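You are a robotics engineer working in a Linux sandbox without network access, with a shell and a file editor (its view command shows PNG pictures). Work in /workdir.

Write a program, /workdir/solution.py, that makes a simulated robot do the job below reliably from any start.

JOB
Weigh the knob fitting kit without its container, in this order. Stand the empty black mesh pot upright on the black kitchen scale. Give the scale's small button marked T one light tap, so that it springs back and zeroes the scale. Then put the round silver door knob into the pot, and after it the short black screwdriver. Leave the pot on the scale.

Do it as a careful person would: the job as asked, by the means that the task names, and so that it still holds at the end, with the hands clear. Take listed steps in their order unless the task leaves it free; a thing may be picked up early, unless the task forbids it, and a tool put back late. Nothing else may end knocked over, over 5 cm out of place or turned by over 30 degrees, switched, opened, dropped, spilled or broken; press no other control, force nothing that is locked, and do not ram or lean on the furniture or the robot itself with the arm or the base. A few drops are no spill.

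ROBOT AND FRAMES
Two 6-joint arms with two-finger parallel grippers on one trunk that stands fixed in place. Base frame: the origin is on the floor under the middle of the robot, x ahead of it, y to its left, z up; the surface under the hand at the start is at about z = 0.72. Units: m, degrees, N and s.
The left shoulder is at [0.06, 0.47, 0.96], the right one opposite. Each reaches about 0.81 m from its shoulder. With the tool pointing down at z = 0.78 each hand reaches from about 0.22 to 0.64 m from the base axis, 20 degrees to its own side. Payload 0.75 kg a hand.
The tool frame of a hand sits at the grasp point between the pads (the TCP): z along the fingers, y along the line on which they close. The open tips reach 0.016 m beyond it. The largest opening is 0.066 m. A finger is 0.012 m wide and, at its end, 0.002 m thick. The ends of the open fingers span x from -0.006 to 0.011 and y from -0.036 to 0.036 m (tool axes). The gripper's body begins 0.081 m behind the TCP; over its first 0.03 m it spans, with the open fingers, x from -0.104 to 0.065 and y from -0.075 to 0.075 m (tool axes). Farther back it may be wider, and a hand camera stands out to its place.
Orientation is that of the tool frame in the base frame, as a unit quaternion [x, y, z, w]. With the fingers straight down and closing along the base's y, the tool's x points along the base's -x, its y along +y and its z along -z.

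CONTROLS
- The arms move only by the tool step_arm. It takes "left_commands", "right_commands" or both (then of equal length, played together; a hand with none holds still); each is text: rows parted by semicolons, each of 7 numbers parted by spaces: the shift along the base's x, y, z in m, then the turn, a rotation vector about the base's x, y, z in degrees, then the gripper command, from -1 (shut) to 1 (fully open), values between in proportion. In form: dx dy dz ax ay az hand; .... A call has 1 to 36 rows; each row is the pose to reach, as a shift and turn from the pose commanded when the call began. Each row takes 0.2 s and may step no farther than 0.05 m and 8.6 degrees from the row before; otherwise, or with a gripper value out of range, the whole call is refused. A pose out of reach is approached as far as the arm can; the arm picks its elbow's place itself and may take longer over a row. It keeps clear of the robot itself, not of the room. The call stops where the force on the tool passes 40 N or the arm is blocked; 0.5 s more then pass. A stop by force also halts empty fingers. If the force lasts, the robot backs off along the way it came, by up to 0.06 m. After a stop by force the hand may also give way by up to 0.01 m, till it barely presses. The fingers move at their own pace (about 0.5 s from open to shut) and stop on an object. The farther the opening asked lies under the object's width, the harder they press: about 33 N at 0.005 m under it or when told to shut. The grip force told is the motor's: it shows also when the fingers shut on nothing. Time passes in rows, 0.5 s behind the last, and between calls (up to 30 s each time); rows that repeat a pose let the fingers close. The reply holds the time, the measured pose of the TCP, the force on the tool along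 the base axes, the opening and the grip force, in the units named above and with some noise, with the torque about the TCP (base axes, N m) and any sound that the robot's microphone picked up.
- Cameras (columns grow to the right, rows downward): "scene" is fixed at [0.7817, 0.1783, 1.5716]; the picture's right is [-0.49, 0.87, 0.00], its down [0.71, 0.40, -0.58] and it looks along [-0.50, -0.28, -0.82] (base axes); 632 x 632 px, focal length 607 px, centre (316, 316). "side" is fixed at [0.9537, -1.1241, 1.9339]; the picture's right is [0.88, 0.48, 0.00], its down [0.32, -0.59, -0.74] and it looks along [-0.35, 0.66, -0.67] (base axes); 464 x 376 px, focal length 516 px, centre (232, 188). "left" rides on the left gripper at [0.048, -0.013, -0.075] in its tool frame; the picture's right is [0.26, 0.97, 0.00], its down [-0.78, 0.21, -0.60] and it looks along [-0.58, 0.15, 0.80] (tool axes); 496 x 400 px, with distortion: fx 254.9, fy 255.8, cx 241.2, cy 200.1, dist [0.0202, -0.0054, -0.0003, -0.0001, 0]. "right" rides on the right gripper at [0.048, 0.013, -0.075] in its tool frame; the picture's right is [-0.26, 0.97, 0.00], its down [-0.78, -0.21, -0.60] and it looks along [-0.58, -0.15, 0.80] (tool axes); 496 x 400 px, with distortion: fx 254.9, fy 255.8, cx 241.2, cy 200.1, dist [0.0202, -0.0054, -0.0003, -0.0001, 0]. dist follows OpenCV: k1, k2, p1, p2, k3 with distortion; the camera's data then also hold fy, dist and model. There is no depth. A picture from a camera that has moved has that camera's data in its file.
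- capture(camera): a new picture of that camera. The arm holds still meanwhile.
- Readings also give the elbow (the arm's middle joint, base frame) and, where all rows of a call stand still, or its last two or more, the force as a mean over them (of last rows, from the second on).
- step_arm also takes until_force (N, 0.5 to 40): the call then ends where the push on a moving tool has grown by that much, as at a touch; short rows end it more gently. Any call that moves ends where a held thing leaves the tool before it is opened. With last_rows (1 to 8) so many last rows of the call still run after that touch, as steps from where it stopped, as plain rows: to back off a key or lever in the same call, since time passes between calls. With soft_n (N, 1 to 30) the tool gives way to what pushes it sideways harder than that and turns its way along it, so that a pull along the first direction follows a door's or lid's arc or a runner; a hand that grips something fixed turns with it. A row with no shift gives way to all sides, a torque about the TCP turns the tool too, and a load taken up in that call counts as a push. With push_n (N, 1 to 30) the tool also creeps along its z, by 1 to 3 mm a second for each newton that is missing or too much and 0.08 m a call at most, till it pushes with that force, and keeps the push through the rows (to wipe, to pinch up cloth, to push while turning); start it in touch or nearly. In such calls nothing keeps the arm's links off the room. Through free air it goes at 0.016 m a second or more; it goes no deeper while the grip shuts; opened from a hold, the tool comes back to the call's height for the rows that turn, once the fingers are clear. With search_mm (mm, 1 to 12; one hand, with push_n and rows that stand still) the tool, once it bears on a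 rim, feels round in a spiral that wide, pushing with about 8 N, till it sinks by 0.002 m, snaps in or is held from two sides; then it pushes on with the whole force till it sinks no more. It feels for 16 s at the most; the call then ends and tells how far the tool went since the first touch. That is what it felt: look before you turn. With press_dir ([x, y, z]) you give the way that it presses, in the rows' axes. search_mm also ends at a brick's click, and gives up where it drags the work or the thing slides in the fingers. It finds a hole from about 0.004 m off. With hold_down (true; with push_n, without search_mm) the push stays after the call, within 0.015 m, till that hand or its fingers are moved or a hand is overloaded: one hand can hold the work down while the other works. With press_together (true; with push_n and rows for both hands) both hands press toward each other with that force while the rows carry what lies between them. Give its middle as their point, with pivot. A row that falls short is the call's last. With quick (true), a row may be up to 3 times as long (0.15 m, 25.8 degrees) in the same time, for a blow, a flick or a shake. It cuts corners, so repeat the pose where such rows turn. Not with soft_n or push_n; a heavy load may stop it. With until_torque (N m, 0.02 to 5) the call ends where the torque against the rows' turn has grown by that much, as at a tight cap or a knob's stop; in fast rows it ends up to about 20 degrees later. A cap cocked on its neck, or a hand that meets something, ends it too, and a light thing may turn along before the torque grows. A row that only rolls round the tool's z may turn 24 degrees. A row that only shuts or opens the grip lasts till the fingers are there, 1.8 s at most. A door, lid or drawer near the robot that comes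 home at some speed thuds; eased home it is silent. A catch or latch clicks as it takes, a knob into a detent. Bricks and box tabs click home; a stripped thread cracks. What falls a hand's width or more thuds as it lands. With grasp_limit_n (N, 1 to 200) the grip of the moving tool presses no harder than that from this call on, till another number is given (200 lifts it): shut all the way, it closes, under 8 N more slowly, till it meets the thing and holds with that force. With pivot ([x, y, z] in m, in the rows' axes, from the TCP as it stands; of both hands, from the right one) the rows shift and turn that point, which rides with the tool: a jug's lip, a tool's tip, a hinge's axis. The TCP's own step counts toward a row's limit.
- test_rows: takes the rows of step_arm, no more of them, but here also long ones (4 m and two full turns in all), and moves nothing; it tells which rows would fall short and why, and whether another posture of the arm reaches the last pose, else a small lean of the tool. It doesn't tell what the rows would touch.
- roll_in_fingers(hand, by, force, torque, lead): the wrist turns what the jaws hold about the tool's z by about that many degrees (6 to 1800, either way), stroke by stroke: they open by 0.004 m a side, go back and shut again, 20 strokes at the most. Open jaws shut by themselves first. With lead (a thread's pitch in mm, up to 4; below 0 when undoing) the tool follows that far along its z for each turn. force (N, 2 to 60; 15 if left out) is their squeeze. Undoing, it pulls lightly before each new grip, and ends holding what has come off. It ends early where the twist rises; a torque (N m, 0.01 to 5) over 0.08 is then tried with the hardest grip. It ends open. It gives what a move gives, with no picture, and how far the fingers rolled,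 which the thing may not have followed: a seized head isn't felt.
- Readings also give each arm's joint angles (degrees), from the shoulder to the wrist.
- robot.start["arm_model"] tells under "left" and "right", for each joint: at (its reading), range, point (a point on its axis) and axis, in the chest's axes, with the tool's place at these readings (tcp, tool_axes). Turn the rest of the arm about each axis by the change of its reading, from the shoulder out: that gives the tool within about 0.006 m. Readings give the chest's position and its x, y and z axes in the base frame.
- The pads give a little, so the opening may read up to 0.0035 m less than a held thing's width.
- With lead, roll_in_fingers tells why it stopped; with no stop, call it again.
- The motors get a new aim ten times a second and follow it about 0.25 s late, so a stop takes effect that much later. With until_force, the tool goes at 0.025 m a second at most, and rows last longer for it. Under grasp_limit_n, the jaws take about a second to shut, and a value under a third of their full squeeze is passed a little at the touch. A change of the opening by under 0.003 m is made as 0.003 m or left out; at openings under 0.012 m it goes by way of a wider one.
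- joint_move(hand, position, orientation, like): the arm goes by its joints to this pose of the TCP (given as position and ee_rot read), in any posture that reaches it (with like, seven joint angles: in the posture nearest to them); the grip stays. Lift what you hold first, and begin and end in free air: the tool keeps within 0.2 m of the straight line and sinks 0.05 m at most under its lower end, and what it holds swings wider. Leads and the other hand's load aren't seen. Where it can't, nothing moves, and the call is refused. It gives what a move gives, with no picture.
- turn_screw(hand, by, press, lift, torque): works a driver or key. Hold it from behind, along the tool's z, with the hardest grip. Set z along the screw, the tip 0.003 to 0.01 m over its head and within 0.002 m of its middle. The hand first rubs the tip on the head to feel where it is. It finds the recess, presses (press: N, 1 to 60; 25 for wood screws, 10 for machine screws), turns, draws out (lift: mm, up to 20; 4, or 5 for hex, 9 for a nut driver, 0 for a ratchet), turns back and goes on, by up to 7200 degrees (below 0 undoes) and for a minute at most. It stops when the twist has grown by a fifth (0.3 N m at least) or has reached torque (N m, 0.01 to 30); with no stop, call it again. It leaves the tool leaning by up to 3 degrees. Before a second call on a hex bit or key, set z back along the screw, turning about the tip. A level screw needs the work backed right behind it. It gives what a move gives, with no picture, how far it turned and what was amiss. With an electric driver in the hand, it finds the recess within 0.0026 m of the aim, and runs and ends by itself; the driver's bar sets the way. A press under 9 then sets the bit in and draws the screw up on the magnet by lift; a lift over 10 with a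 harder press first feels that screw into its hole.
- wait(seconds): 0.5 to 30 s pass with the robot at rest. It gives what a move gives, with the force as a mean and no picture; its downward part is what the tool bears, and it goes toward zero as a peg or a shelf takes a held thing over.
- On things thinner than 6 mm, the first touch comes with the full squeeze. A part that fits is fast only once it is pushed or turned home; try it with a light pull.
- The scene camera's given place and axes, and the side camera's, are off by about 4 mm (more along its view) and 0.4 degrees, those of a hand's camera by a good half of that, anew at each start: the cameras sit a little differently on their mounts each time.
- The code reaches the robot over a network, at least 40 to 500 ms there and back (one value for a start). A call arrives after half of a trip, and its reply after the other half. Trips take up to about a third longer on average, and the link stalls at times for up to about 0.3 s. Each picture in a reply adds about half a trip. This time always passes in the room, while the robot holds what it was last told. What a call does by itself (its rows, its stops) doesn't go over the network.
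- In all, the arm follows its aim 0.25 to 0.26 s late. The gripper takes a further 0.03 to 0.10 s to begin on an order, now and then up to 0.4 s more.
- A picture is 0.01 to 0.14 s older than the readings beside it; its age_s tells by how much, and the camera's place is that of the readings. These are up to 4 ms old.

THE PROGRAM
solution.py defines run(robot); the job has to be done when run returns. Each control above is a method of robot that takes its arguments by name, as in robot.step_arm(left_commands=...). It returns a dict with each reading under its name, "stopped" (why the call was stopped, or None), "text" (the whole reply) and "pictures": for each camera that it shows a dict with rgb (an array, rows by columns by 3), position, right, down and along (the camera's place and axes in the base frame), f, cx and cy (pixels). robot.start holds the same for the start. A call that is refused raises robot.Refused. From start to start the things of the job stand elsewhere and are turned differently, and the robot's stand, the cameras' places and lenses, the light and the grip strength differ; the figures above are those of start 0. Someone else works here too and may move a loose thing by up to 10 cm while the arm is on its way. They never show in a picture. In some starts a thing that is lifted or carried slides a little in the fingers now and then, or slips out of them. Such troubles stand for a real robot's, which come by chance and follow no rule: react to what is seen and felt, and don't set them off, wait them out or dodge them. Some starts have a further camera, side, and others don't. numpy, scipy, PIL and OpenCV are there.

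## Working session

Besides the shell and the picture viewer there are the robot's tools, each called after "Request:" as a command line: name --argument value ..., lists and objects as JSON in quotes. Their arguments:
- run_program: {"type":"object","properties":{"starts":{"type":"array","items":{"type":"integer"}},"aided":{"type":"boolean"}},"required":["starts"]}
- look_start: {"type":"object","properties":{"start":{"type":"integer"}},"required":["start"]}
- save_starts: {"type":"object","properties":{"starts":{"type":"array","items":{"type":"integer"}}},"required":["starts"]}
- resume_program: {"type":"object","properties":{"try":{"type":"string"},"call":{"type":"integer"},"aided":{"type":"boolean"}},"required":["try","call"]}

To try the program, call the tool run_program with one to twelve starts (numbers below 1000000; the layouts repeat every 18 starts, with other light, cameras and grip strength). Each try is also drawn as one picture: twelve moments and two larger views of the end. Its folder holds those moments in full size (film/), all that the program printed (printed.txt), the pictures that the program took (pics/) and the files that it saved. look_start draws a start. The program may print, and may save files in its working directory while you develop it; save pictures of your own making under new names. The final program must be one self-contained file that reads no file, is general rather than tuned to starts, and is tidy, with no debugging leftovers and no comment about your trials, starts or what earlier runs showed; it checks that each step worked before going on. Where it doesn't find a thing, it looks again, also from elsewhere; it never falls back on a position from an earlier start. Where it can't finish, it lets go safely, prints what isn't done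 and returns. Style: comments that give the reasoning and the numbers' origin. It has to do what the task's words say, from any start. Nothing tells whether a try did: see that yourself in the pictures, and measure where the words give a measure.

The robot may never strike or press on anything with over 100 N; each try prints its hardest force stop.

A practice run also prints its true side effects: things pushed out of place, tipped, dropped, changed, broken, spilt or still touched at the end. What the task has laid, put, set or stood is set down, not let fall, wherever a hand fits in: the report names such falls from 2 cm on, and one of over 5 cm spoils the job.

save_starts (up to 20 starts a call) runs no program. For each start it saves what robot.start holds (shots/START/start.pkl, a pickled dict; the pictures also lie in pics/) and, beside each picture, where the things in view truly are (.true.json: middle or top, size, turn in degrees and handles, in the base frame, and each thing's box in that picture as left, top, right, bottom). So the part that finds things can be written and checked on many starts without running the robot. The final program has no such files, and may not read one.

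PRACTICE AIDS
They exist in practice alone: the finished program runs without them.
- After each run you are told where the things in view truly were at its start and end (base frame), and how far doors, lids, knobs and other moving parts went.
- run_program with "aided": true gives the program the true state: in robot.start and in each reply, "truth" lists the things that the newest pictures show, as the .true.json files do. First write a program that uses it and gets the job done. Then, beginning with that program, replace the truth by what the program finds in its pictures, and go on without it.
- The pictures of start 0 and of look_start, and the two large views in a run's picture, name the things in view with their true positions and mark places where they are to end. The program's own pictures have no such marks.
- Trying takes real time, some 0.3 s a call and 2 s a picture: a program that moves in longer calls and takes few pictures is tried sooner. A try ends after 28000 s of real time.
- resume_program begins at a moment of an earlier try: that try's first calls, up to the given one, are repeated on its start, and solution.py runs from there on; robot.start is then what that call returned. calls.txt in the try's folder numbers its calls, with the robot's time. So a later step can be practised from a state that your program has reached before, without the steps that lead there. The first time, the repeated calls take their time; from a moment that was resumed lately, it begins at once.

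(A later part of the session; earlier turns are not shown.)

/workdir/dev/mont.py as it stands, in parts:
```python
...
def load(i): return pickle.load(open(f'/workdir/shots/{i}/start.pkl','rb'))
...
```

```bash
cd /workdir && ls -la . src dev runs
```

```text
.:
total 68
drwxr-xr-x  8 agent agent  4096 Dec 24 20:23 .
drwxr-xr-x 22 root  root   4096 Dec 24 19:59 ..
drwxr-xr-x  2 agent agent  4096 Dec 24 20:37 dev
drwxr-xr-x  2 agent agent  4096 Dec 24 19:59 pics
drwxr-xr-x  9 agent agent  4096 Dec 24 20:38 runs
drwxr-xr-x 20 agent agent  4096 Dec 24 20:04 shots
-rw-r--r--  1 agent agent 30014 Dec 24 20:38 solution.py
drwxr-xr-x  2 agent agent  4096 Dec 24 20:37 src
drwxr-xr-x  3 agent agent  4096 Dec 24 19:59 start0

dev:
total 11684
drwxr-xr-x 2 agent agent    4096 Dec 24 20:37 .
drwxr-xr-x 8 agent agent    4096 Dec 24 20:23 ..
-rw-r--r-- 1 agent agent     854 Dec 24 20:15 a2.py
-rw-r--r-- 1 agent agent    1459 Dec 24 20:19 a3.py
-rw-r--r-- 1 agent agent    2724 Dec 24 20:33 a4.py
-rw-r--r-- 1 agent agent    1161 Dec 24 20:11 cam0.py
-rw-r--r-- 1 agent agent    1540 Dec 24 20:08 e1.py
-rw-r--r-- 1 agent agent     726 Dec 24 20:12 e2.py
-rw-r--r-- 1 agent agent    1478 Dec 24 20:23 e3.py
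-rw-r--r-- 1 agent agent     786 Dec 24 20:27 e4.py
-rw-r--r-- 1 agent agent    6706 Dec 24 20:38 e5.py
-rw-r--r-- 1 agent agent    3799 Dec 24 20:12 fit0.py
-rw-r--r-- 1 agent agent     927 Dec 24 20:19 kin0.py
-rw-r--r-- 1 agent agent    2350 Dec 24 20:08 lib0.py
-rw-r--r-- 1 agent agent 3285765 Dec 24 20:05 m0.png
-rw-r--r-- 1 agent agent 3166010 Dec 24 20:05 m1.png
-rw-r--r-- 1 agent agent 3412860 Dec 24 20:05 m2.png
-rw-r--r-- 1 agent agent     636 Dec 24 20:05 mont.py
-rw-r--r-- 1 agent agent     665 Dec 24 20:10 sheet.py
-rw-r--r-- 1 agent agent     550 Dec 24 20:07 t1.py
-rw-r--r-- 1 agent agent     384 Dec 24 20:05 truth.py
-rw-r--r-- 1 agent agent  539716 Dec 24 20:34 v.png
-rw-r--r-- 1 agent agent 1472387 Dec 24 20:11 v2.png

runs:
total 36
drwxr-xr-x 9 agent agent 4096 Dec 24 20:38 .
drwxr-xr-x 8 agent agent 4096 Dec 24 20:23 ..
drwxr-xr-x 4 agent agent 4096 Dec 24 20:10 002_start1
drwxr-xr-x 4 agent agent 4096 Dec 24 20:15 003_start12
drwxr-xr-x 4 agent agent 4096 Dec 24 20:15 003_start7
drwxr-xr-x 4 agent agent 4096 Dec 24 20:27 004_start0
drwxr-xr-x 4 agent agent 4096 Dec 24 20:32 005_start0
drwxr-xr-x 4 agent agent 4096 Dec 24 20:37 006_start9
drwxr-xr-x 4 agent agent 4096 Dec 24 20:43 007_start9

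src:
total 36
drwxr-xr-x 2 agent agent 4096 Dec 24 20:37 .
drwxr-xr-x 8 agent agent 4096 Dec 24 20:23 ..
-rw-r--r-- 1 agent agent 3342 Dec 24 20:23 a_geometry.py
-rw-r--r-- 1 agent agent 9884 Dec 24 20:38 b_views.py
-rw-r--r-- 1 agent agent 7152 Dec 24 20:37 c_arm.py
-rw-r--r-- 1 agent agent 2930 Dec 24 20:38 d_calib.py
```

```bash
cd /workdir && cat src/a_geometry.py src/b_views.py
```

```text
"""Weigh a door knob and a screwdriver in a mesh pot on a kitchen scale."""
import copy

import cv2
import numpy as np
from scipy.ndimage import map_coordinates, maximum_filter
from scipy.optimize import least_squares
from scipy.spatial.transform import Rotation

# ---------------------------------------------------------------- kinematics

UP = np.array([0.0, 0.0, 1.0])
SHOULDER = {"left": np.array([0.06, 0.47, 0.96]), "right": np.array([0.06, -0.47, 0.96])}
# Link lengths from the robot's arm model; the upper arm is cranked by 11.3 degrees.
UPPER_ARM, FOREARM, WRIST_TO_TCP, CRANK = 0.3059, 0.3, 0.1998, np.radians(11.31)
# The wrist reaches 0.606 m; the rest is kept for what friction and calibration add.
REACH = 0.588


def turn_y(angle):
    c, s = np.cos(angle), np.sin(angle)
    return np.array([[c, 0, s], [0, 1, 0], [-s, 0, c]])


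def turn_z(angle):
    c, s = np.cos(angle), np.sin(angle)
    return np.array([[c, -s, 0], [s, c, 0], [0, 0, 1]])


def level(angle):
    """The horizontal unit vector with this heading."""
    return np.array([np.cos(angle), np.sin(angle), 0.0])


def bearing(side, point):
    """The heading from an arm's shoulder to a point."""
    away = point - SHOULDER[side]
    return np.arctan2(away[1], away[0])


def hand_axes(heading, lean=0.0):
    """Tool axes with the jaws closing across the heading and the camera looking along it.

    The fingers point down, and forward along the heading by the lean.
    """
    return turn_z(heading) @ turn_y(np.pi - lean)


def forward(side, joints):
    """The TCP and the tool's axes at six joint angles."""
    waist = turn_z(joints[0])
    forearm = waist @ turn_y(joints[1] + joints[2])
    axes = forearm @ turn_z(joints[3]) @ turn_y(joints[4]) @ turn_z(joints[5])
    elbow = SHOULDER[side] + UPPER_ARM * (waist @ turn_y(joints[1] + CRANK))[:, 2]
    return elbow + FOREARM * forearm[:, 2] + WRIST_TO_TCP * axes[:, 2], axes


def wrist_from_shoulder(side, tcp, axes):
    return tcp - WRIST_TO_TCP * axes[:, 2] - SHOULDER[side]


def inverse(side, tcp, axes):
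    """The joint angles for a tool pose, with the elbow up and the wrist bent down."""
    wrist = wrist_from_shoulder(side, tcp, axes)
    cosine = (wrist @ wrist - UPPER_ARM**2 - FOREARM**2) / (2 * UPPER_ARM * FOREARM)
    bend = np.arccos(np.clip(cosine, -1, 1))
    waist = np.arctan2(wrist[1], wrist[0])
    upper = (np.arctan2(np.hypot(wrist[0], wrist[1]), wrist[2])
             - np.arctan2(FOREARM * np.sin(bend), UPPER_ARM + FOREARM * np.cos(bend)))
    hand = (turn_z(waist) @ turn_y(upper + bend)).T @ axes
    return np.array([waist, upper - CRANK, bend + CRANK, np.arctan2(hand[1, 2], hand[0, 2]),
                     np.arccos(np.clip(hand[2, 2], -1, 1)), np.arctan2(hand[2, 1], -hand[2, 0])])


def reachable(side, tcp, axes):
    """Whether the pose leaves a margin to full stretch, joint stops and a straight wrist."""
    joints = np.degrees(inverse(side, tcp, axes))
    return (np.linalg.norm(wrist_from_shoulder(side, tcp, axes)) <= REACH
            and joints[1] < 65 and joints[2] < 150 and abs(joints[3]) < 110
            and 18 < joints[4] < 120 and abs(joints[5]) < 165)


def turn_between(first, second):
    """The rotation vector, in base axes, that takes the first axes to the second."""
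    return Rotation.from_matrix(second @ first.T).as_rotvec()


# ---------------------------------------------------------------- cameras

# The hand cameras' nominal place and rotation vector (degrees) in the tool frame,
# from the cameras' data and the tool readings beside them.
MOUNTS = {"left": ([0.04776, -0.01253, -0.07477], [-31.144, -23.955, 72.452]),
          "right": ([0.04780, 0.01258, -0.07529], [-25.667, -33.379, 100.805])}
# The middle of the fingertips' end edge in the tool frame, measured in the hand cameras.
FINGERTIPS = np.array([0.0037, 0.0, 0.016])
# Sections of the wedge-shaped fingers, measured in the pictures:
# tool z, lowest and highest x, and how far the outer face lies outside the opening.
FINGER_SECTIONS = [(0.016, -0.002, 0.009, 0.002), (-0.006, -0.010, 0.016, 0.013),
                   (-0.029, -0.019, 0.024, 0.024), (-0.042, -0.025, 0.032, 0.026),
                   (-0.052, -0.025, 0.030, 0.027)]


def unit(vectors):
    return vectors / np.linalg.norm(vectors, axis=-1, keepdims=True)


def finger_corners(opening, side):
    """The corners of one finger (side -1 or 1) in the tool frame."""
    return np.array([[x, side * (opening / 2 + y), z] for z, low, high, thick in FINGER_SECTIONS
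                     for x in (low, high) for y in (0.0, thick)])


def sample(image, pixels, outside=0.0):
    return map_coordinates(image, [pixels[..., 1], pixels[..., 0]], order=1, cval=outside)


class View:
    """A picture with its camera's geometry and the images that the searches work on."""

    def __init__(self, picture):
        self.eye = np.array(picture["position"], float)
        axes = np.array([picture["right"], picture["down"], picture["along"]], float).T
        self.axes = Rotation.from_matrix(axes).as_matrix()
        self.focal = np.array([picture["f"], picture.get("fy", picture["f"])])
        self.centre = np.array([picture["cx"], picture["cy"]])
        self.radial = np.array(picture.get("dist", [0.0, 0.0]), float)[:2]
        self.rgb = picture["rgb"]
        colour = cv2.GaussianBlur(self.rgb.astype(np.float32), (0, 0), 0.8)
        # The root evens out the contrast of edges in light and in shade.
        self.light = np.sqrt(colour.mean(axis=2))
        # Red over blue sets the wood off from grey, black and silver things in any light;
        # the added 25 keeps the grain of black pixels from counting as colour.
        self.warmth = np.log((colour[..., 0] + 25) / (colour[..., 2] + 25))
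        self.hidden = np.ones(self.light.shape, np.float32)
        self.hidden[2:-2, 2:-2] = 0

    def project(self, points):
        local = (points - self.eye) @ self.axes
        flat = local[..., :2] / np.maximum(local[..., 2:], 1e-3)
        radius2 = np.minimum((flat**2).sum(axis=-1, keepdims=True), 2.0)   # beyond the corners
        return flat * (1 + self.radial[0] * radius2 + self.radial[1] * radius2**2) * self.focal + self.centre

    def sees(self, points):
        return sample(self.hidden, self.project(points), 1.0) == 0

    def trace(self, outline):
        """An outline's pixels and its unit normals in the picture, toward the lighter side."""
        points, tangents, lighter = outline
        pixels = self.project(points)
        normals = unit((self.project(points + 1e-4 * tangents) - pixels)[..., ::-1] * [1, -1])
        toward = self.project(points + 1e-4 * lighter) - pixels
        return pixels, normals * np.where((normals * toward).sum(axis=-1, keepdims=True) < 0, -1, 1)


class HandView(View):
    """A hand camera's picture, placed by the arm's calibration, with the fingers masked."""

    def __init__(self, picture, side, opening, offsets, mount):
        super().__init__(picture)
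        self.side, self.opening = side, opening
        self.nominal = np.array(MOUNTS[side][0])
        self.turn = Rotation.from_rotvec(MOUNTS[side][1], degrees=True).as_matrix()
        tool = self.axes @ self.turn.T
        self.joints = inverse(side, self.eye - tool @ self.nominal, tool)
        self.place(offsets, mount)
        self.border = self.hidden.copy()
        for finger in (-1, 1):
            self.hide(self.from_tool(finger_corners(opening, finger)))

    def place(self, offsets, mount):
        self.tcp, self.tool = forward(self.side, self.joints + offsets)
        self.eye = self.from_tool(self.nominal + mount)
        self.axes = self.tool @ self.turn
        return self

    def from_tool(self, points):
        return self.tcp + points @ self.tool.T

    def hide(self, points):
        """Mask the convex body with these corners, and 4 pixels round it."""
        hull = cv2.convexHull(np.clip(self.project(points), -4000, 4000).astype(np.int32))
        cv2.fillConvexPoly(self.hidden, hull, 1.0)
        cv2.polylines(self.hidden, [hull], True, 1.0, 8)


# ---------------------------------------------------------------- fitting outlines to edges

def flat_outline(points, lighter):
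    """A horizontal outline: its points, tangents and the way to its lighter side."""
    return points, np.cross(UP, lighter), lighter


def join(*outlines):
    return tuple(np.concatenate(parts) for parts in zip(*outlines))


def pick(outline, chosen):
    return tuple(part[chosen] for part in outline)


def placed(outline, place):
    """An outline given in a thing's own frame, with the thing at x, y, z and yaw."""
    frame = turn_z(place[3]).T
    return outline[0] @ frame + place[:3], outline[1] @ frame, outline[2] @ frame


def eye_from(place, view):
    """The camera's position in the frame of a thing at this place."""
    return (view.eye - place[:3]) @ turn_z(place[3])


def circle(centre, radius, count, sign=1):
    """A horizontal circle that is lighter outside (sign 1) or inside (sign -1)."""
    angles = np.arange(count) * 2 * np.pi / count
    outward = np.stack([np.cos(angles), np.sin(angles), np.zeros(count)], axis=1)
    return flat_outline(centre + radius * outward, sign * outward)


def rounded_box(centre, half, corner, spacing, sign=1):
    """A horizontal rectangle with rounded corners."""
    points, outward = [], []
    for quarter in range(4):
        out, along = level(quarter * np.pi / 2), level((quarter + 1) * np.pi / 2)
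        depth, length = half[quarter % 2], half[1 - quarter % 2] - max(corner, 0.002)
        for shift in np.linspace(-length, length, int(2 * length / spacing) + 1):
            points.append(depth * out + shift * along)
            outward.append(out)
        for angle in np.radians([15, 35, 55, 75]) if corner else []:
            outward.append(level(quarter * np.pi / 2 + angle))
            points.append((depth - corner) * out + length * along + corner * outward[-1])
    return flat_outline(np.array(points) + centre, sign * np.array(outward))


def edge_shifts(view, image, pixels, normals, reach, least):
    """How far along each normal the steepest rise lies, and where a clear one was found."""
    steps = np.arange(-reach, reach + 0.01, 0.25)
    line = pixels[:, None] + steps[:, None] * normals[:, None]
    rise = sample(image, line + 0.75 * normals[:, None]) - sample(image, line - 0.75 * normals[:, None])
    rise[sample(view.hidden, line, 1.0) > 0] = 0
    best = rise.argmax(axis=1)
    peak = np.take_along_axis(rise, np.clip(best[:, None] + [-1, 0, 1], 0, len(steps) - 1), axis=1)
    return steps[best], (peak[:, 1] > least) & (best > 0) & (best < len(steps) - 1) & (peak.min(axis=1) > 0)


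def edge_scores(view, image, pixels, normals, blur, full):
    """How well outlines (any leading axes) lie on rising edges, from 0 to 1 for each."""
    smooth = cv2.GaussianBlur(image, (0, 0), blur)
    rows, columns = np.gradient(smooth)
    index = np.rint(pixels).astype(int)
    u = np.clip(index[..., 0], 0, image.shape[1] - 1)
    v = np.clip(index[..., 1], 0, image.shape[0] - 1)
    seen = view.hidden[v, u] == 0
    # A step of height h has a slope of 0.4 h / blur once blurred.
    rise = (columns[v, u] * normals[..., 0] + rows[v, u] * normals[..., 1]) * blur / 0.4
    total = (np.clip(rise / full, -0.5, 1) * seen).sum(axis=-1)
    return total / np.maximum(seen.sum(axis=-1), 0.5 * seen.shape[-1])


def fit_edges(model, start, expected, spread, reaches, least):
    """Fit parameters so that outlines lie on the edges near them.

    model(values) gives a list of (view, image, outline); expected and spread are what is
    known beforehand. Returns the values, the share of the points in view that lie within
    1.2 pixels of an edge, and the share of all points that are in view.
    """
    values = np.array(start, float)
    for reach in reaches:
        targets = []
        for view, image, outline in model(values):
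            pixels, normals = view.trace(outline)
            shifts, found = edge_shifts(view, image, pixels, normals, reach, least)
            targets.append((pixels + shifts[:, None] * normals, normals, found))

        def misfit(trial):
            errors = np.concatenate([((view.project(outline[0]) - edge) * normals).sum(axis=1)[found]
                                     for (view, _, outline), (edge, normals, found)
                                     in zip(model(trial), targets)])
            # Cauchy's loss shrugs off wrong edges. Neighbouring points err alike,
            # so each counts as if it were good to only 1.5 pixels.
            scale = reach / 4
            robust = np.sign(errors) * scale * np.sqrt(np.log1p((errors / scale)**2))
            return np.concatenate([robust / 1.5, (trial - expected) / spread])

        values = least_squares(misfit, values, x_scale=spread, max_nfev=12).x
    hits, seen = [], []
    for view, image, outline in model(values):
        shifts, found = edge_shifts(view, image, *view.trace(outline), 2.5, least)
        hits.append(found & (np.abs(shifts) < 1.2))
        seen.append(view.sees(outline[0]))
    hits, seen = np.concatenate(hits), np.concatenate(seen)
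    return values, hits.sum() / max(seen.sum(), 1), seen.mean()
```

```bash
cd /workdir && cat src/c_arm.py src/d_calib.py dev/e5.py
```

```text
# ---------------------------------------------------------------- arms

MAX_OPENING = 0.066
# What the joints rest short of their aim (reading less command, degrees) after moving
# in the negative (first row) and positive direction: friction over stiffness, measured
# from the readings. The arm goes on refining these values as it works.
FRICTION_LAG = np.radians([[0.15, 2.3, 0.7, 0.15, 0.25, 0.15], [-0.15, 0.0, 0.0, -0.15, -0.25, -0.15]])
# Joint errors under this are left alone: the motors wobble by about as much.
JOINT_SLACK = np.radians([0.05, 0.15, 0.15, 0.2, 0.15, 0.3])


class Arm:
    """One arm, steered in its own calibrated frame with its joint friction fed forward."""

    def __init__(self, robot, side):
        self.robot, self.side = robot, side
        self.offsets = np.zeros(6)   # true joint angles less their readings
        self.mount = np.zeros(3)     # true camera place less the given one, in tool axes
        self.lag = FRICTION_LAG.copy()
        self.opening = MAX_OPENING
        self.note(robot.start)
        self.command = forward(side, self.joints)
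        self.goal = self.pose()

    def note(self, reply):
        self.reply = reply
        axes = Rotation.from_quat(reply[self.side + "_ee_rot"]).as_matrix()
        self.joints = inverse(self.side, np.array(reply[self.side + "_position"]), axes)
        self.width = reply[self.side + "_grip_width"]

    def pose(self):
        """Where the TCP and the tool's axes truly are."""
        return forward(self.side, self.joints + self.offsets)

    def look(self):
        picture = self.robot.capture(camera=self.side)["pictures"][self.side]
        return HandView(picture, self.side, self.width, self.offsets, self.mount)

    def route(self, tcp, axes, step):
        """Poses along a straight line to the given one, turned as the wrist's joints allow.

        Blending the tilt and the last joint's angle apart keeps that joint off its stops.
        """
        start_tcp, start_axes = self.goal
        rolls = [inverse(self.side, *pose)[5] for pose in (self.goal, (tcp, axes))]
        turn = max(abs(rolls[1] - rolls[0]), np.linalg.norm(turn_between(start_axes, axes)))
        count = int(max(np.linalg.norm(tcp - start_tcp) / step, turn / np.radians(6))) + 1
        poses = []
        for part in np.arange(1, count + 1) / count:
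            point = start_tcp + part * (tcp - start_tcp)
            along = start_axes[:, 2] + part * (axes[:, 2] - start_axes[:, 2])
            frame = hand_axes(np.arctan2(along[1], along[0]),
                              np.arctan2(np.hypot(along[0], along[1]), -along[2]))
            roll = rolls[0] + part * (rolls[1] - rolls[0]) - inverse(self.side, point, frame)[5]
            poses.append((point, frame @ turn_z(roll)))
        return poses

    def commands_for(self, poses):
        """The commands that bring the readings to these poses, and each joint's last direction."""
        wanted = self.joints.copy()
        lag = self.joints - inverse(self.side, *self.command)
        way = np.zeros(6, int)
        commands = []
        for pose in poses:
            change = inverse(self.side, *pose) - self.offsets - wanted
            moves = np.abs(change) > JOINT_SLACK
            way[moves] = np.sign(change[moves])
            wanted[moves] += change[moves]
            lag = np.where(moves, np.where(way > 0, self.lag[1], self.lag[0]), lag)
            joints = wanted - lag
            joints[2] = max(joints[2], CRANK + np.radians(12))   # never quite stretched
            commands.append(forward(self.side, joints))
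        return commands, way

    def send(self, commands, **stops):
        """Play the commands as rows; False if the robot ended the call before the last."""
        path, last = [], self.command
        for tcp, axes in commands:
            # A row may step 0.05 m and 8.6 degrees, so longer steps are split.
            turn = turn_between(last[1], axes)
            count = int(max(np.linalg.norm(tcp - last[0]) / 0.049, np.linalg.norm(turn) / 0.148)) + 1
            path += [(last[0] + part * (tcp - last[0]),
                      Rotation.from_rotvec(part * turn).as_matrix() @ last[1])
                     for part in np.arange(1, count + 1) / count]
            last = (tcp, axes)
        grip = 2 * self.opening / MAX_OPENING - 1
        for first in range(0, len(path), 36):
            rows = [[*(tcp - self.command[0]), *np.degrees(turn_between(self.command[1], axes)), grip]
                    for tcp, axes in path[first:first + 36]]
            text = ";".join(" ".join(f"{value:.5f}" for value in row) for row in rows)
            self.note(self.robot.step_arm(**{self.side + "_commands": text}, **stops))
            self.command = path[first:first + 36][-1]
            if self.reply["stopped"] or "out of reach" in self.reply["text"]:
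                return False
        return True

    def follow(self, poses, **stops):
        """Go through these poses in one sweep; False if the arm was stopped on the way."""
        commands, way = self.commands_for(poses)
        if not self.send(commands, **stops):
            # The robot now aims near where it stands, not at the last row.
            self.command = forward(self.side, self.joints)
            self.goal = self.pose()
            return False
        self.goal = poses[-1]
        # Sag shifts both directions' lag alike; only part is taken up, because of the wobble.
        lag = self.joints - inverse(self.side, *self.command)
        surprise = np.clip(lag - np.where(way > 0, self.lag[1], self.lag[0]), -0.02, 0.02) * (way != 0)
        self.lag += surprise * (0.3 + 0.3 * np.array([way < 0, way > 0]))
        return True

    def transfer(self, tcp, axes):
        """Swing through free air by the joints; after that the command is known exactly."""
        joints = inverse(self.side, tcp, axes) - self.offsets
        self.command = forward(self.side, joints - self.lag.mean(axis=0))
        # The left arm's joints count mirrored, and the readings hold a third joint that is fixed.
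        mirror = [-1, 1, 1, -1, 1, -1] if self.side == "left" else 1
        self.note(self.robot.joint_move(
            hand=self.side, position=self.command[0].tolist(),
            orientation=Rotation.from_matrix(self.command[1]).as_quat().tolist(),
            like=np.insert(np.degrees(joints * mirror), 2, 0.0).tolist()))
        self.goal = (tcp, axes)

    def move(self, tcp, axes=None, within=0.006, step=0.03, **stops):
        """Move to a pose and correct until the TCP is within this distance of it."""
        axes = self.goal[1] if axes is None else axes
        if not self.follow(self.route(tcp, axes, step), **stops):
            return False
        for _ in range(8):
            if np.linalg.norm(self.pose()[0] - tcp) < within:
                break
            if not self.follow([(tcp, axes)]):
                return False
        return True

    def grip(self, opening, **limits):
        """Set the jaws and wait for them; a row that only moves them lasts till they are there."""
        self.opening = opening
        self.send([self.command] * 2, **limits)

# ---------------------------------------------------------------- calibration

def finger_outline():
    """The open fingers' edges that stand against the background, in the tool frame."""
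    points, tangents, lighter = [], [], []
    for side in (-1, 1):
        low = FINGERTIPS + [-0.0049, side * MAX_OPENING / 2, 0]
        high = FINGERTIPS + [0.0049, side * MAX_OPENING / 2, 0]
        # Where each edge starts, how it runs and which side of it is open: fitted to pictures.
        for start, run, open_side in (
                (low, 0.04 * np.array([-0.37, 0.11 * side, -1]), [-1, -side, 0]),
                (high + [0, 0.002 * side, 0], 0.03 * np.array([0.19, 0.49 * side, -1]), [1, 0.2 * side, 0.5]),
                (low, high - low, [0, -side, 0])):
            for part in np.linspace(0.1, 0.9, 12):
                points.append(start + part * run)
                tangents.append(unit(run))
                lighter.append(open_side)
    return np.array(points), np.array(tangents), np.array(lighter, float)


def fit_mount(view):
    """The camera's shift on its mount, from where the open fingers show; None if unclear."""
    points, tangents, lighter = finger_outline()
    bare = copy.copy(view)
    bare.hidden, bare.eye, bare.axes = view.border, view.nominal, view.turn
    mount, support, _ = fit_edges(lambda shift: [(bare, bare.light, (points - shift, tangents, lighter))],
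                                  np.zeros(3), np.zeros(3), np.full(3, 0.002), (14, 8, 4, 3), 1.2)
    return mount if support > 0.8 else None


def fit_offsets(views, scale, mount):
    """The joint offsets that put the scale's outline on its edges in all views.

    The scale's place came from a fixed camera, so it may give by that camera's error.
    """
    def model(values):
        moved = scale + [*values[6:8], 0, values[8]]
        return [(view.place(values[:6], mount), view.light, placed(outline, moved))
                for view, outline in zip(views, outlines)]

    outlines = [scale_outline(eye_from(scale, view)) for view in views]
    # The wrist's three offsets make most of the error in angle, up to 6 degrees:
    # try them all before fitting.
    steps = np.radians(np.arange(-6, 6.1, 1.2))
    trials = np.array([[0, 0, 0, a, b, c] for a in steps for b in steps for c in steps])
    scores = 0
    for view, outline in zip(views, outlines):
        outline = placed(outline, scale)
        pixels, normals = zip(*(view.place(trial, mount).trace(outline) for trial in trials))
        scores += edge_scores(view, view.light, np.array(pixels), np.array(normals), 4.0, 4.0)
    spread = np.array([*np.radians([0.8, 0.8, 0.8, 2.5, 2.5, 2.5]), 0.007, 0.007, np.radians(0.7)])
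    values, support, _ = fit_edges(model, [*trials[np.argmax(scores)], 0, 0, 0], np.zeros(9), spread,
                                   (16, 10, 6, 4, 3), 0.8)
    return values[:6], scale + [*values[6:8], 0, values[8]], support
import pickle
np.set_printoptions(precision=1, suppress=True, linewidth=160)
def scale_outline(eye):
    rim=rounded_box([0,0,.018],(.11,.085),.02,.008)
    rim=pick(rim,((eye-rim[0])*rim[2]).sum(1)<.01)
    return join(rim,rounded_box([-.088,0,.018],(.013,.031),0,.003,-1))
def least_lean(side,pts,lo=0):
    for lean in np.radians(np.arange(lo,45,1.)):
        if all(reachable(side,p,hand_axes(bearing(side,p),lean)) for p in pts): return lean
def tipto(A,tip,axes=None,within=.002,step=.01):
    axes=A.goal[1] if axes is None else axes
    r=A.move(tip-axes@FINGERTIPS,axes,within,step)
    if not r: print('STOP',A.reply['stopped'],A.reply['text'].split('\n')[1])
def tip(A): p,R=A.pose(); return p+R@FINGERTIPS
def run(robot):
    T={t['name']:t for t in robot.start['truth']}; LOG=[]; out=open('o.txt','w')
    def P(*a): print(*a,file=out,flush=True)
    cap=robot.capture
    def snap(A,tag):
        cam=A if isinstance(A,str) else A.side; rep=cap(camera=cam); pic=rep['pictures'][cam]
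        LOG.append(dict(tag=tag,cam=cam,pic=pic,truth=rep['truth'],**({} if isinstance(A,str) else dict(w=A.width,off=A.offsets,mount=A.mount,base=A.base))))
        pickle.dump(LOG,open('log.pkl','wb'))
        return View(pic) if isinstance(A,str) else HandView(pic,cam,A.width,A.offsets,A.mount)
    def tr(n): return [t for t in LOG[-1]['truth'] if t['name']==n][0]
    scale=np.array([*T['kitchen scale']['centre'][:2],.72,0]); L=Arm(robot,'left'); R=Arm(robot,'right')
    park=lambda A:np.array([.36,SHOULDER[A.side][1]*.85,.98])
    for A in(R,L):
        A.base=np.zeros(3); A.transfer(park(A),hand_axes(0)); m=fit_mount(snap(A,'mount')); P(A.side,'mount',None if m is None else m*1e3)
        if m is not None: A.mount=m
    for A in(L,R):
        V=[]; b=bearing(A.side,scale[:3]); d=np.linalg.norm(scale[:2]-SHOULDER[A.side][:2])
        for back,z,lean,dh in((.11,.94,0,0),(.16,.89,25,0)):
            p=np.r_[scale[:2],z]-max(back,d-.56)*level(b); A.move(p,hand_axes(b+np.radians(dh),np.radians(lean)),.01); V.append(snap(A,'calib'))
        A.offsets,sc2,sup=fit_offsets(V,scale,A.mount); A.base=sc2[:3]-scale[:3]; A.goal=A.pose(); P(A.side,np.degrees(A.offsets),A.base*1e3,'%.2f'%sup)
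        if A is L: A.move(park(A),hand_axes(0),.02)
    pot=np.array([*T['pen pot']['centre'][:2],.72]); spot=scale[:3]+[.018-.012,.02,.018]
    lean=least_lean('right',[q+R.base+[0,0,z] for q in(pot,spot) for z in(.09,.15)],5); P('lean',np.degrees(lean))
    def wall(c): b=bearing('right',c); return c+R.base+.039*level(b+np.pi/2)+[0,0,.098-.022],hand_axes(b,lean)
    w,ax=wall(pot); tipto(R,w+[0,0,.11]-.03*level(bearing('right',pot)),ax,.005,.03); snap(R,'pot far'); tipto(R,w+[0,0,.045],ax); snap(R,'pot near')
    R.grip(.03); tipto(R,w); snap(R,'pot at'); R.grip(0.,grasp_limit_n=20); P('pot w',R.width,R.reply['right_finger_force']); snap(R,'pot held')
    tipto(R,w+[0,0,.045],None,.004); snap(R,'pot lifted'); snap('scene','pot lifted'); P(tr('pen pot'))
    w,ax=wall(spot); tipto(R,w+[0,0,.03],ax,.003,.02); snap(R,'pot over'); tipto(R,w+[0,0,.012])
    for dz in(9,6,3,0,-3,-6):
        tipto(R,w+[0,0,dz*1e-3],None,.1); P('down',dz,(tip(R)-w)*1e3,R.reply['right_wrist_force'])
    snap('scene','pot down'); R.grip(.025); tipto(R,w+[0,0,.05],None,.005); snap(R,'pot left'); snap('scene','pot left'); P(tr('pen pot'),spot); pot=np.array([*tr('pen pot')['centre'][:2],.738])
    btn=np.array(T['kitchen scale tare button']['handles'][0])+R.base; b=bearing('right',btn); ax=hand_axes(b,np.radians(18))
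    tipto(R,btn+[0,0,.14]-.04*level(b),ax,.01,.03); snap(R,'btn far'); tipto(R,btn+[0,0,.07]-.03*level(b),ax,.005,.02); snap(R,'btn mid'); R.grip(0.); tipto(R,btn+[0,0,.03]); snap(R,'btn near'); tipto(R,btn+[0,0,.01]); snap(R,'btn close'); P('tip',(tip(R)-btn)*1e3)
    for dz in(6,4,2,0,-2,-4,-6):
        tipto(R,btn+[0,0,dz*1e-3],None,.1); snap('scene','press'); now=tr('kitchen scale tare button')['now']; P('press',dz,(tip(R)-btn)*1e3,R.reply['right_wrist_force'],now)
        if now>.0015: break
    tipto(R,btn+[0,0,.07]-.03*level(b),ax,.005,.02); snap(R,'tared'); snap('scene','tared'); tipto(R,btn+[0,0,.16]-.06*level(b),ax,.02,.03); R.move(park(R),hand_axes(0),.02)
    kn=np.array([*T['spare door knob']['centre'][:2],.72])+L.base; pot=pot+L.base
    lean=least_lean('left',[kn+[0,0,.035],kn+[0,0,.1],pot+[0,0,.07],pot+[0,0,.16]],0); P('lean',np.degrees(lean)); b=bearing('left',kn); ax=hand_axes(b,lean)
    tipto(L,kn+[0,0,.14]-.03*level(b),ax,.005,.03); snap(L,'knob far'); tipto(L,kn+[0,0,.05],ax); snap(L,'knob near'); L.grip(.036); tipto(L,kn+[0,0,.02]); snap(L,'knob at'); L.grip(0.); P('knob w',L.width,L.reply['left_finger_force'],(tip(L)-kn)*1e3); snap(L,'knob held')
    tipto(L,kn+[0,0,.17],None,.01,.02); snap(L,'knob lifted'); b=bearing('left',pot); ax=hand_axes(b,lean)
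    tipto(L,pot+[0,0,.16]-.05*level(b),ax,.005,.03); snap(L,'knob far'); tipto(L,pot+[0,0,.135],ax); snap(L,'knob over')
    for d in(0,.02,.028,.034,.04,.046):
        tipto(L,pot+[0,0,.098-d]+level(b)*(.5*d*(np.tan(lean+.38)+np.tan(lean-.3))*.8),ax); snap(L,'knob in'); P('in',d,(tip(L)-pot)*1e3,L.reply['left_wrist_force'],{k:tr('pen pot')[k] for k in('centre','tilt')})
    snap('scene','knob in'); L.grip(.021); snap(L,'knob let go'); tipto(L,pot+[0,0,.15],ax,.005); L.grip(.066); snap(L,'knob left'); snap('scene','knob left')
    sd=T['stubby screwdriver']; c=np.array(sd['centre'])+L.base; hd=np.radians(sd['yaw'])+np.pi; shaft=c-.03*level(hd)
    th=np.radians(30); ax=hand_axes(hd,th); g=shaft+.008*ax[:,2]; P('reach',reachable('left',g-ax@FINGERTIPS,ax))
    tipto(L,shaft+[0,0,.17],hand_axes(bearing('left',c),.1),.01,.03); snap(L,'sd far'); tipto(L,g+[0,0,.1]-.03*level(hd),ax,.01,.03); snap(L,'sd mid'); tipto(L,g-.045*ax[:,2],ax); snap(L,'sd near')
    L.grip(.03); tipto(L,g); snap(L,'sd at'); L.grip(0.,grasp_limit_n=200); P('sd w',L.width,L.reply['left_finger_force']); snap(L,'sd held'); tipto(L,g+[0,0,.2],None,.01,.02); snap(L,'sd lifted')
    for dh in np.radians([170,-170,160,-160,150,-150,140,-140,130,-130,120,-120]):
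        ax=hand_axes(b+dh,np.radians(-35))
        if all(reachable('left',pot+[0,0,z]-.02*level(b+dh),ax) for z in(.09,.2)): break
    P('dh',np.degrees(dh)); o=pot-.022*level(b+dh)
    tipto(L,o+[0,0,.19],ax,.003,.03); snap(L,'sd over'); snap('scene','sd over')
    for z in(.15,.12,.1,.092,.084):
        tipto(L,o+[0,0,z],ax); snap(L,'sd in'); P('in',z,(tip(L)-o)*1e3,L.reply['left_wrist_force'],{k:tr('pen pot')[k] for k in('centre','tilt')})
    snap('scene','sd in'); L.grip(.018); snap(L,'sd let go'); tipto(L,o+[0,0,.19],ax,.01); L.grip(.066); snap(L,'sd left'); L.move(park(L),hand_axes(0),.02); snap('scene','end'); P(tr('stubby screwdriver'))
```

View /workdir/start0/pics/000_scene.png

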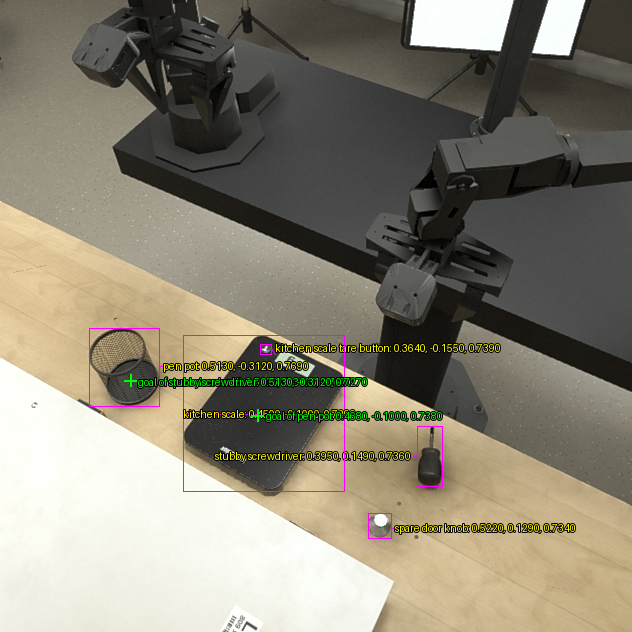

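```bash
cd /workdir && cat dev/sheet.py dev/mont.py dev/truth.py; ls runs/007_start9; cat runs/007_start9/o.txt; python3 -c "
import pickle
L=pickle.load(open('runs/007_start9/log.pkl','rb'))
for i,e in enumerate(L): print(i,e['tag'],e['cam'],end='; ')
print(L[0]['truth'])
"
```

```text
import numpy as np,cv2
def sheet(ims,cols,w=None,out='/workdir/dev/v.png',labels=None,gamma=1):
    ims=[np.ascontiguousarray(i[:,:,::-1]) for i in ims]
    w=w or ims[0].shape[1]; h=int(round(ims[0].shape[0]*w/ims[0].shape[1]))
    ims=[cv2.resize(i,(w,h),interpolation=cv2.INTER_AREA if i.shape[1]>w else cv2.INTER_CUBIC) for i in ims]
    if gamma!=1: ims=[(255*(i/255.)**gamma).astype(np.uint8) for i in ims]
    for k,i in enumerate(ims): cv2.putText(i,str(labels[k] if labels else k),(4,16),0,.5,(0,0,255),1)
    while len(ims)%cols: ims.append(np.zeros_like(ims[0]))
    cv2.imwrite(out,np.vstack([np.hstack(ims[k:k+cols]) for k in range(0,len(ims),cols)]))
import pickle,sys,numpy as np,cv2
def load(i): return pickle.load(open(f'/workdir/shots/{i}/start.pkl','rb'))
if __name__=='__main__':
    for k in range(3):
        ims=[]
        for i in range(k*6,k*6+6):
            s=load(i); im=s['pictures']['scene']['rgb'][:,:,::-1].copy()
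            print(i,list(s['pictures']),im.shape,s['pictures']['scene']['position'],s['pictures']['scene']['f'],s['left_position'],s['right_position'])
            im=cv2.resize(im,(632,632))
            cv2.putText(im,str(i),(10,30),0,1,(0,0,255),2); ims.append(im)
        cv2.imwrite(f'dev/m{k}.png',np.vstack([np.hstack(ims[:3]),np.hstack(ims[3:])]))
import json,glob
def truth(i):
    d={}
    for f in sorted(glob.glob(f'/workdir/shots/{i}/pics/*.true.json')):
        for t in json.load(open(f))['things']: d[t['name']]=t
    return d
if __name__=='__main__':
    for i in range(18):
        d=truth(i); print(i)
        for k,t in d.items(): print('   ',k,{a:b for a,b in t.items() if a not in('name','box','moves','axis','now')})
calls.txt
film
film.png
log.pkl
o.txt
pics
printed.txt
solution.py
right mount [2.8 0.  2.2]
left mount [-0.7  0.1 -1.4]
left [-0.8 -0.5 -0.7  3.8 -1.3 -0.1] [7.7 2.6 0. ] 0.56
right [ 0.4 -1.3  0.8  0.6 -0.4 -2.1] [0.6 1.1 0. ] 0.99
lean 5.0
pot w 0.0042 17.3
{'name': 'pen pot', 'centre': [0.42, -0.282, 0.816], 'size': [0.08, 0.08, 0.098], 'yaw': -35.0, 'tilt': 0, 'foot_top_z': [0.766, 0.865]}
down 9 [ 0.3  1.1 10.6] [2.7, 4.5, 3.2]
down 6 [0.6 0.3 7.8] [0.1, 2.4, 3.0]
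down 3 [ 0.6 -0.4  4.1] [-1.1, 0.7, 4.6]
down 0 [1.2 0.3 0.9] [-0.5, -1.4, 3.3]
down -3 [-0.   0.4 -1.3] [2.2, 1.4, 4.3]
down -6 [ 0.7  1.4 -2.3] [4.3, 6.4, 9.3]
{'name': 'pen pot', 'centre': [0.459, -0.079, 0.787], 'size': [0.08, 0.08, 0.098], 'yaw': -18.0, 'tilt': 0, 'foot_top_z': [0.738, 0.836]} [ 0.5 -0.1  0.7]
tip [-1.1 -0.4  9.6]
press 6 [0.2 0.7 6. ] [-8.6, -7.0, 6.2] 0.0001
press 4 [ 0.7 -0.6  4.6] [-0.8, -0.3, 5.8] 0.0018
lean 32.0
knob w 0.0 23.1 [ 0.4 -1.  20.7]
in 0 [-0.3 -0.9 97.3] [18.2, -23.9, -3.0] {'centre': [0.459, -0.079, 0.787], 'tilt': 0}
in 0.02 [ 8.2 -9.4 79.3] [-18.6, 23.9, 3.6] {'centre': [0.458, -0.079, 0.787], 'tilt': 0}
in 0.028 [ 12.  -16.1  72.5] [-18.7, 24.1, 8.0] {'centre': [0.453, -0.081, 0.787], 'tilt': 0}
in 0.034 [ 14.6 -20.6  72.5] [15.0, -22.0, 29.2] {'centre': [0.456, -0.086, 0.787], 'tilt': 1}
in 0.04 [ 17.6 -22.1  72.6] [7.2, -8.3, -0.9] {'centre': [0.455, -0.09, 0.787], 'tilt': 0}
in 0.046 [ 16.4 -20.8  71.6] [10.1, -12.9, 13.8] {'centre': [0.454, -0.091, 0.788], 'tilt': 1}
reach True
sd w 0.0 22.8
dh -119.99999999999999
in 0.15 [-28.5 106.8  39.2] [3.9, -5.8, 4.0] {'centre': [0.409, -0.113, 0.777], 'tilt': 90}
in 0.12 [-30.1 108.8  31.5] [4.1, -6.9, 4.2] {'centre': [0.41, -0.112, 0.778], 'tilt': 90}
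in 0.1 [-32.5 111.9  19.2] [5.7, -8.5, 2.6] {'centre': [0.41, -0.112, 0.778], 'tilt': 90}
in 0.092 [-33.8 114.4  14.3] [4.2, -5.3, 5.1] {'centre': [0.41, -0.112, 0.778], 'tilt': 90}
in 0.084 [-36.8 118.    2.4] [5.4, -8.8, 2.1] {'centre': [0.41, -0.112, 0.778], 'tilt': 90}
{'name': 'stubby screwdriver', 'centre': [0.479, 0.215, 0.736], 'size': [0.095, 0.036, 0.033], 'yaw': -144.0, 'tilt': 0, 'foot_top_z': [0.72, 0.753], 'handles': [[0.5, 0.23, 0.736]]}
0 mount right; 1 mount left; 2 calib left; 3 calib left; 4 calib right; 5 calib right; 6 pot far right; 7 pot near right; 8 pot at right; 9 pot held right; 10 pot lifted right; 11 pot lifted scene; 12 pot over right; 13 pot down scene; 14 pot left right; 15 pot left scene; 16 btn far right; 17 btn mid right; 18 btn near right; 19 btn close right; 20 press scene; 21 press scene; 22 tared right; 23 tared scene; 24 knob far left; 25 knob near left; 26 knob at left; 27 knob held left; 28 knob lifted left; 29 knob far left; 30 knob over left; 31 knob in left; 32 knob in left; 33 knob in left; 34 knob in left; 35 knob in left; 36 knob in left; 37 knob in scene; 38 knob let go left; 39 knob left left; 40 knob left scene; 41 sd far left; 42 sd mid left; 43 sd near left; 44 sd at left; 45 sd held left; 46 sd lifted left; 47 sd over left; 48 sd over scene; 49 sd in left; 50 sd in left; 51 sd in left; 52 sd in left; 53 sd in left; 54 sd in scene; 55 sd let go left; 56 sd left left; 57 end scene; [{'name': 'pen pot', 'centre': [0.418, -0.283, 0.769], 'size': [0.08, 0.08, 0.098], 'yaw': -35.0, 'tilt': 0, 'foot_top_z': [0.72, 0.818]}, {'name': 'kitchen scale pan', 'top': [0.468, -0.1, 0.738], 'size': [0.146, 0.14], 'yaw': -90.0}, {'name': 'kitchen scale tare button', 'centre': [0.364, -0.155, 0.739], 'handles': [[0.364, -0.155, 0.741]],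 'moves': 'slides', 'axis': [0.0, 0.0, -1.0], 'now': -0.0, 'shut_open': [0.0, 0.002]}, {'name': 'spare door knob', 'centre': [0.523, 0.058, 0.734], 'size': [0.032, 0.032, 0.028], 'yaw': -23.0, 'tilt': 0, 'foot_top_z': [0.72, 0.748]}, {'name': 'stubby screwdriver', 'centre': [0.479, 0.213, 0.736], 'size': [0.095, 0.036, 0.033], 'yaw': -133.0, 'tilt': 0, 'foot_top_z': [0.72, 0.753], 'handles': [[0.497, 0.232, 0.736]]}, {'name': 'kitchen scale', 'centre': [0.45, -0.1, 0.729], 'size': [0.17, 0.22, 0.018], 'yaw': -90.0, 'tilt': 0, 'foot_top_z': [0.72, 0.738]}]
```

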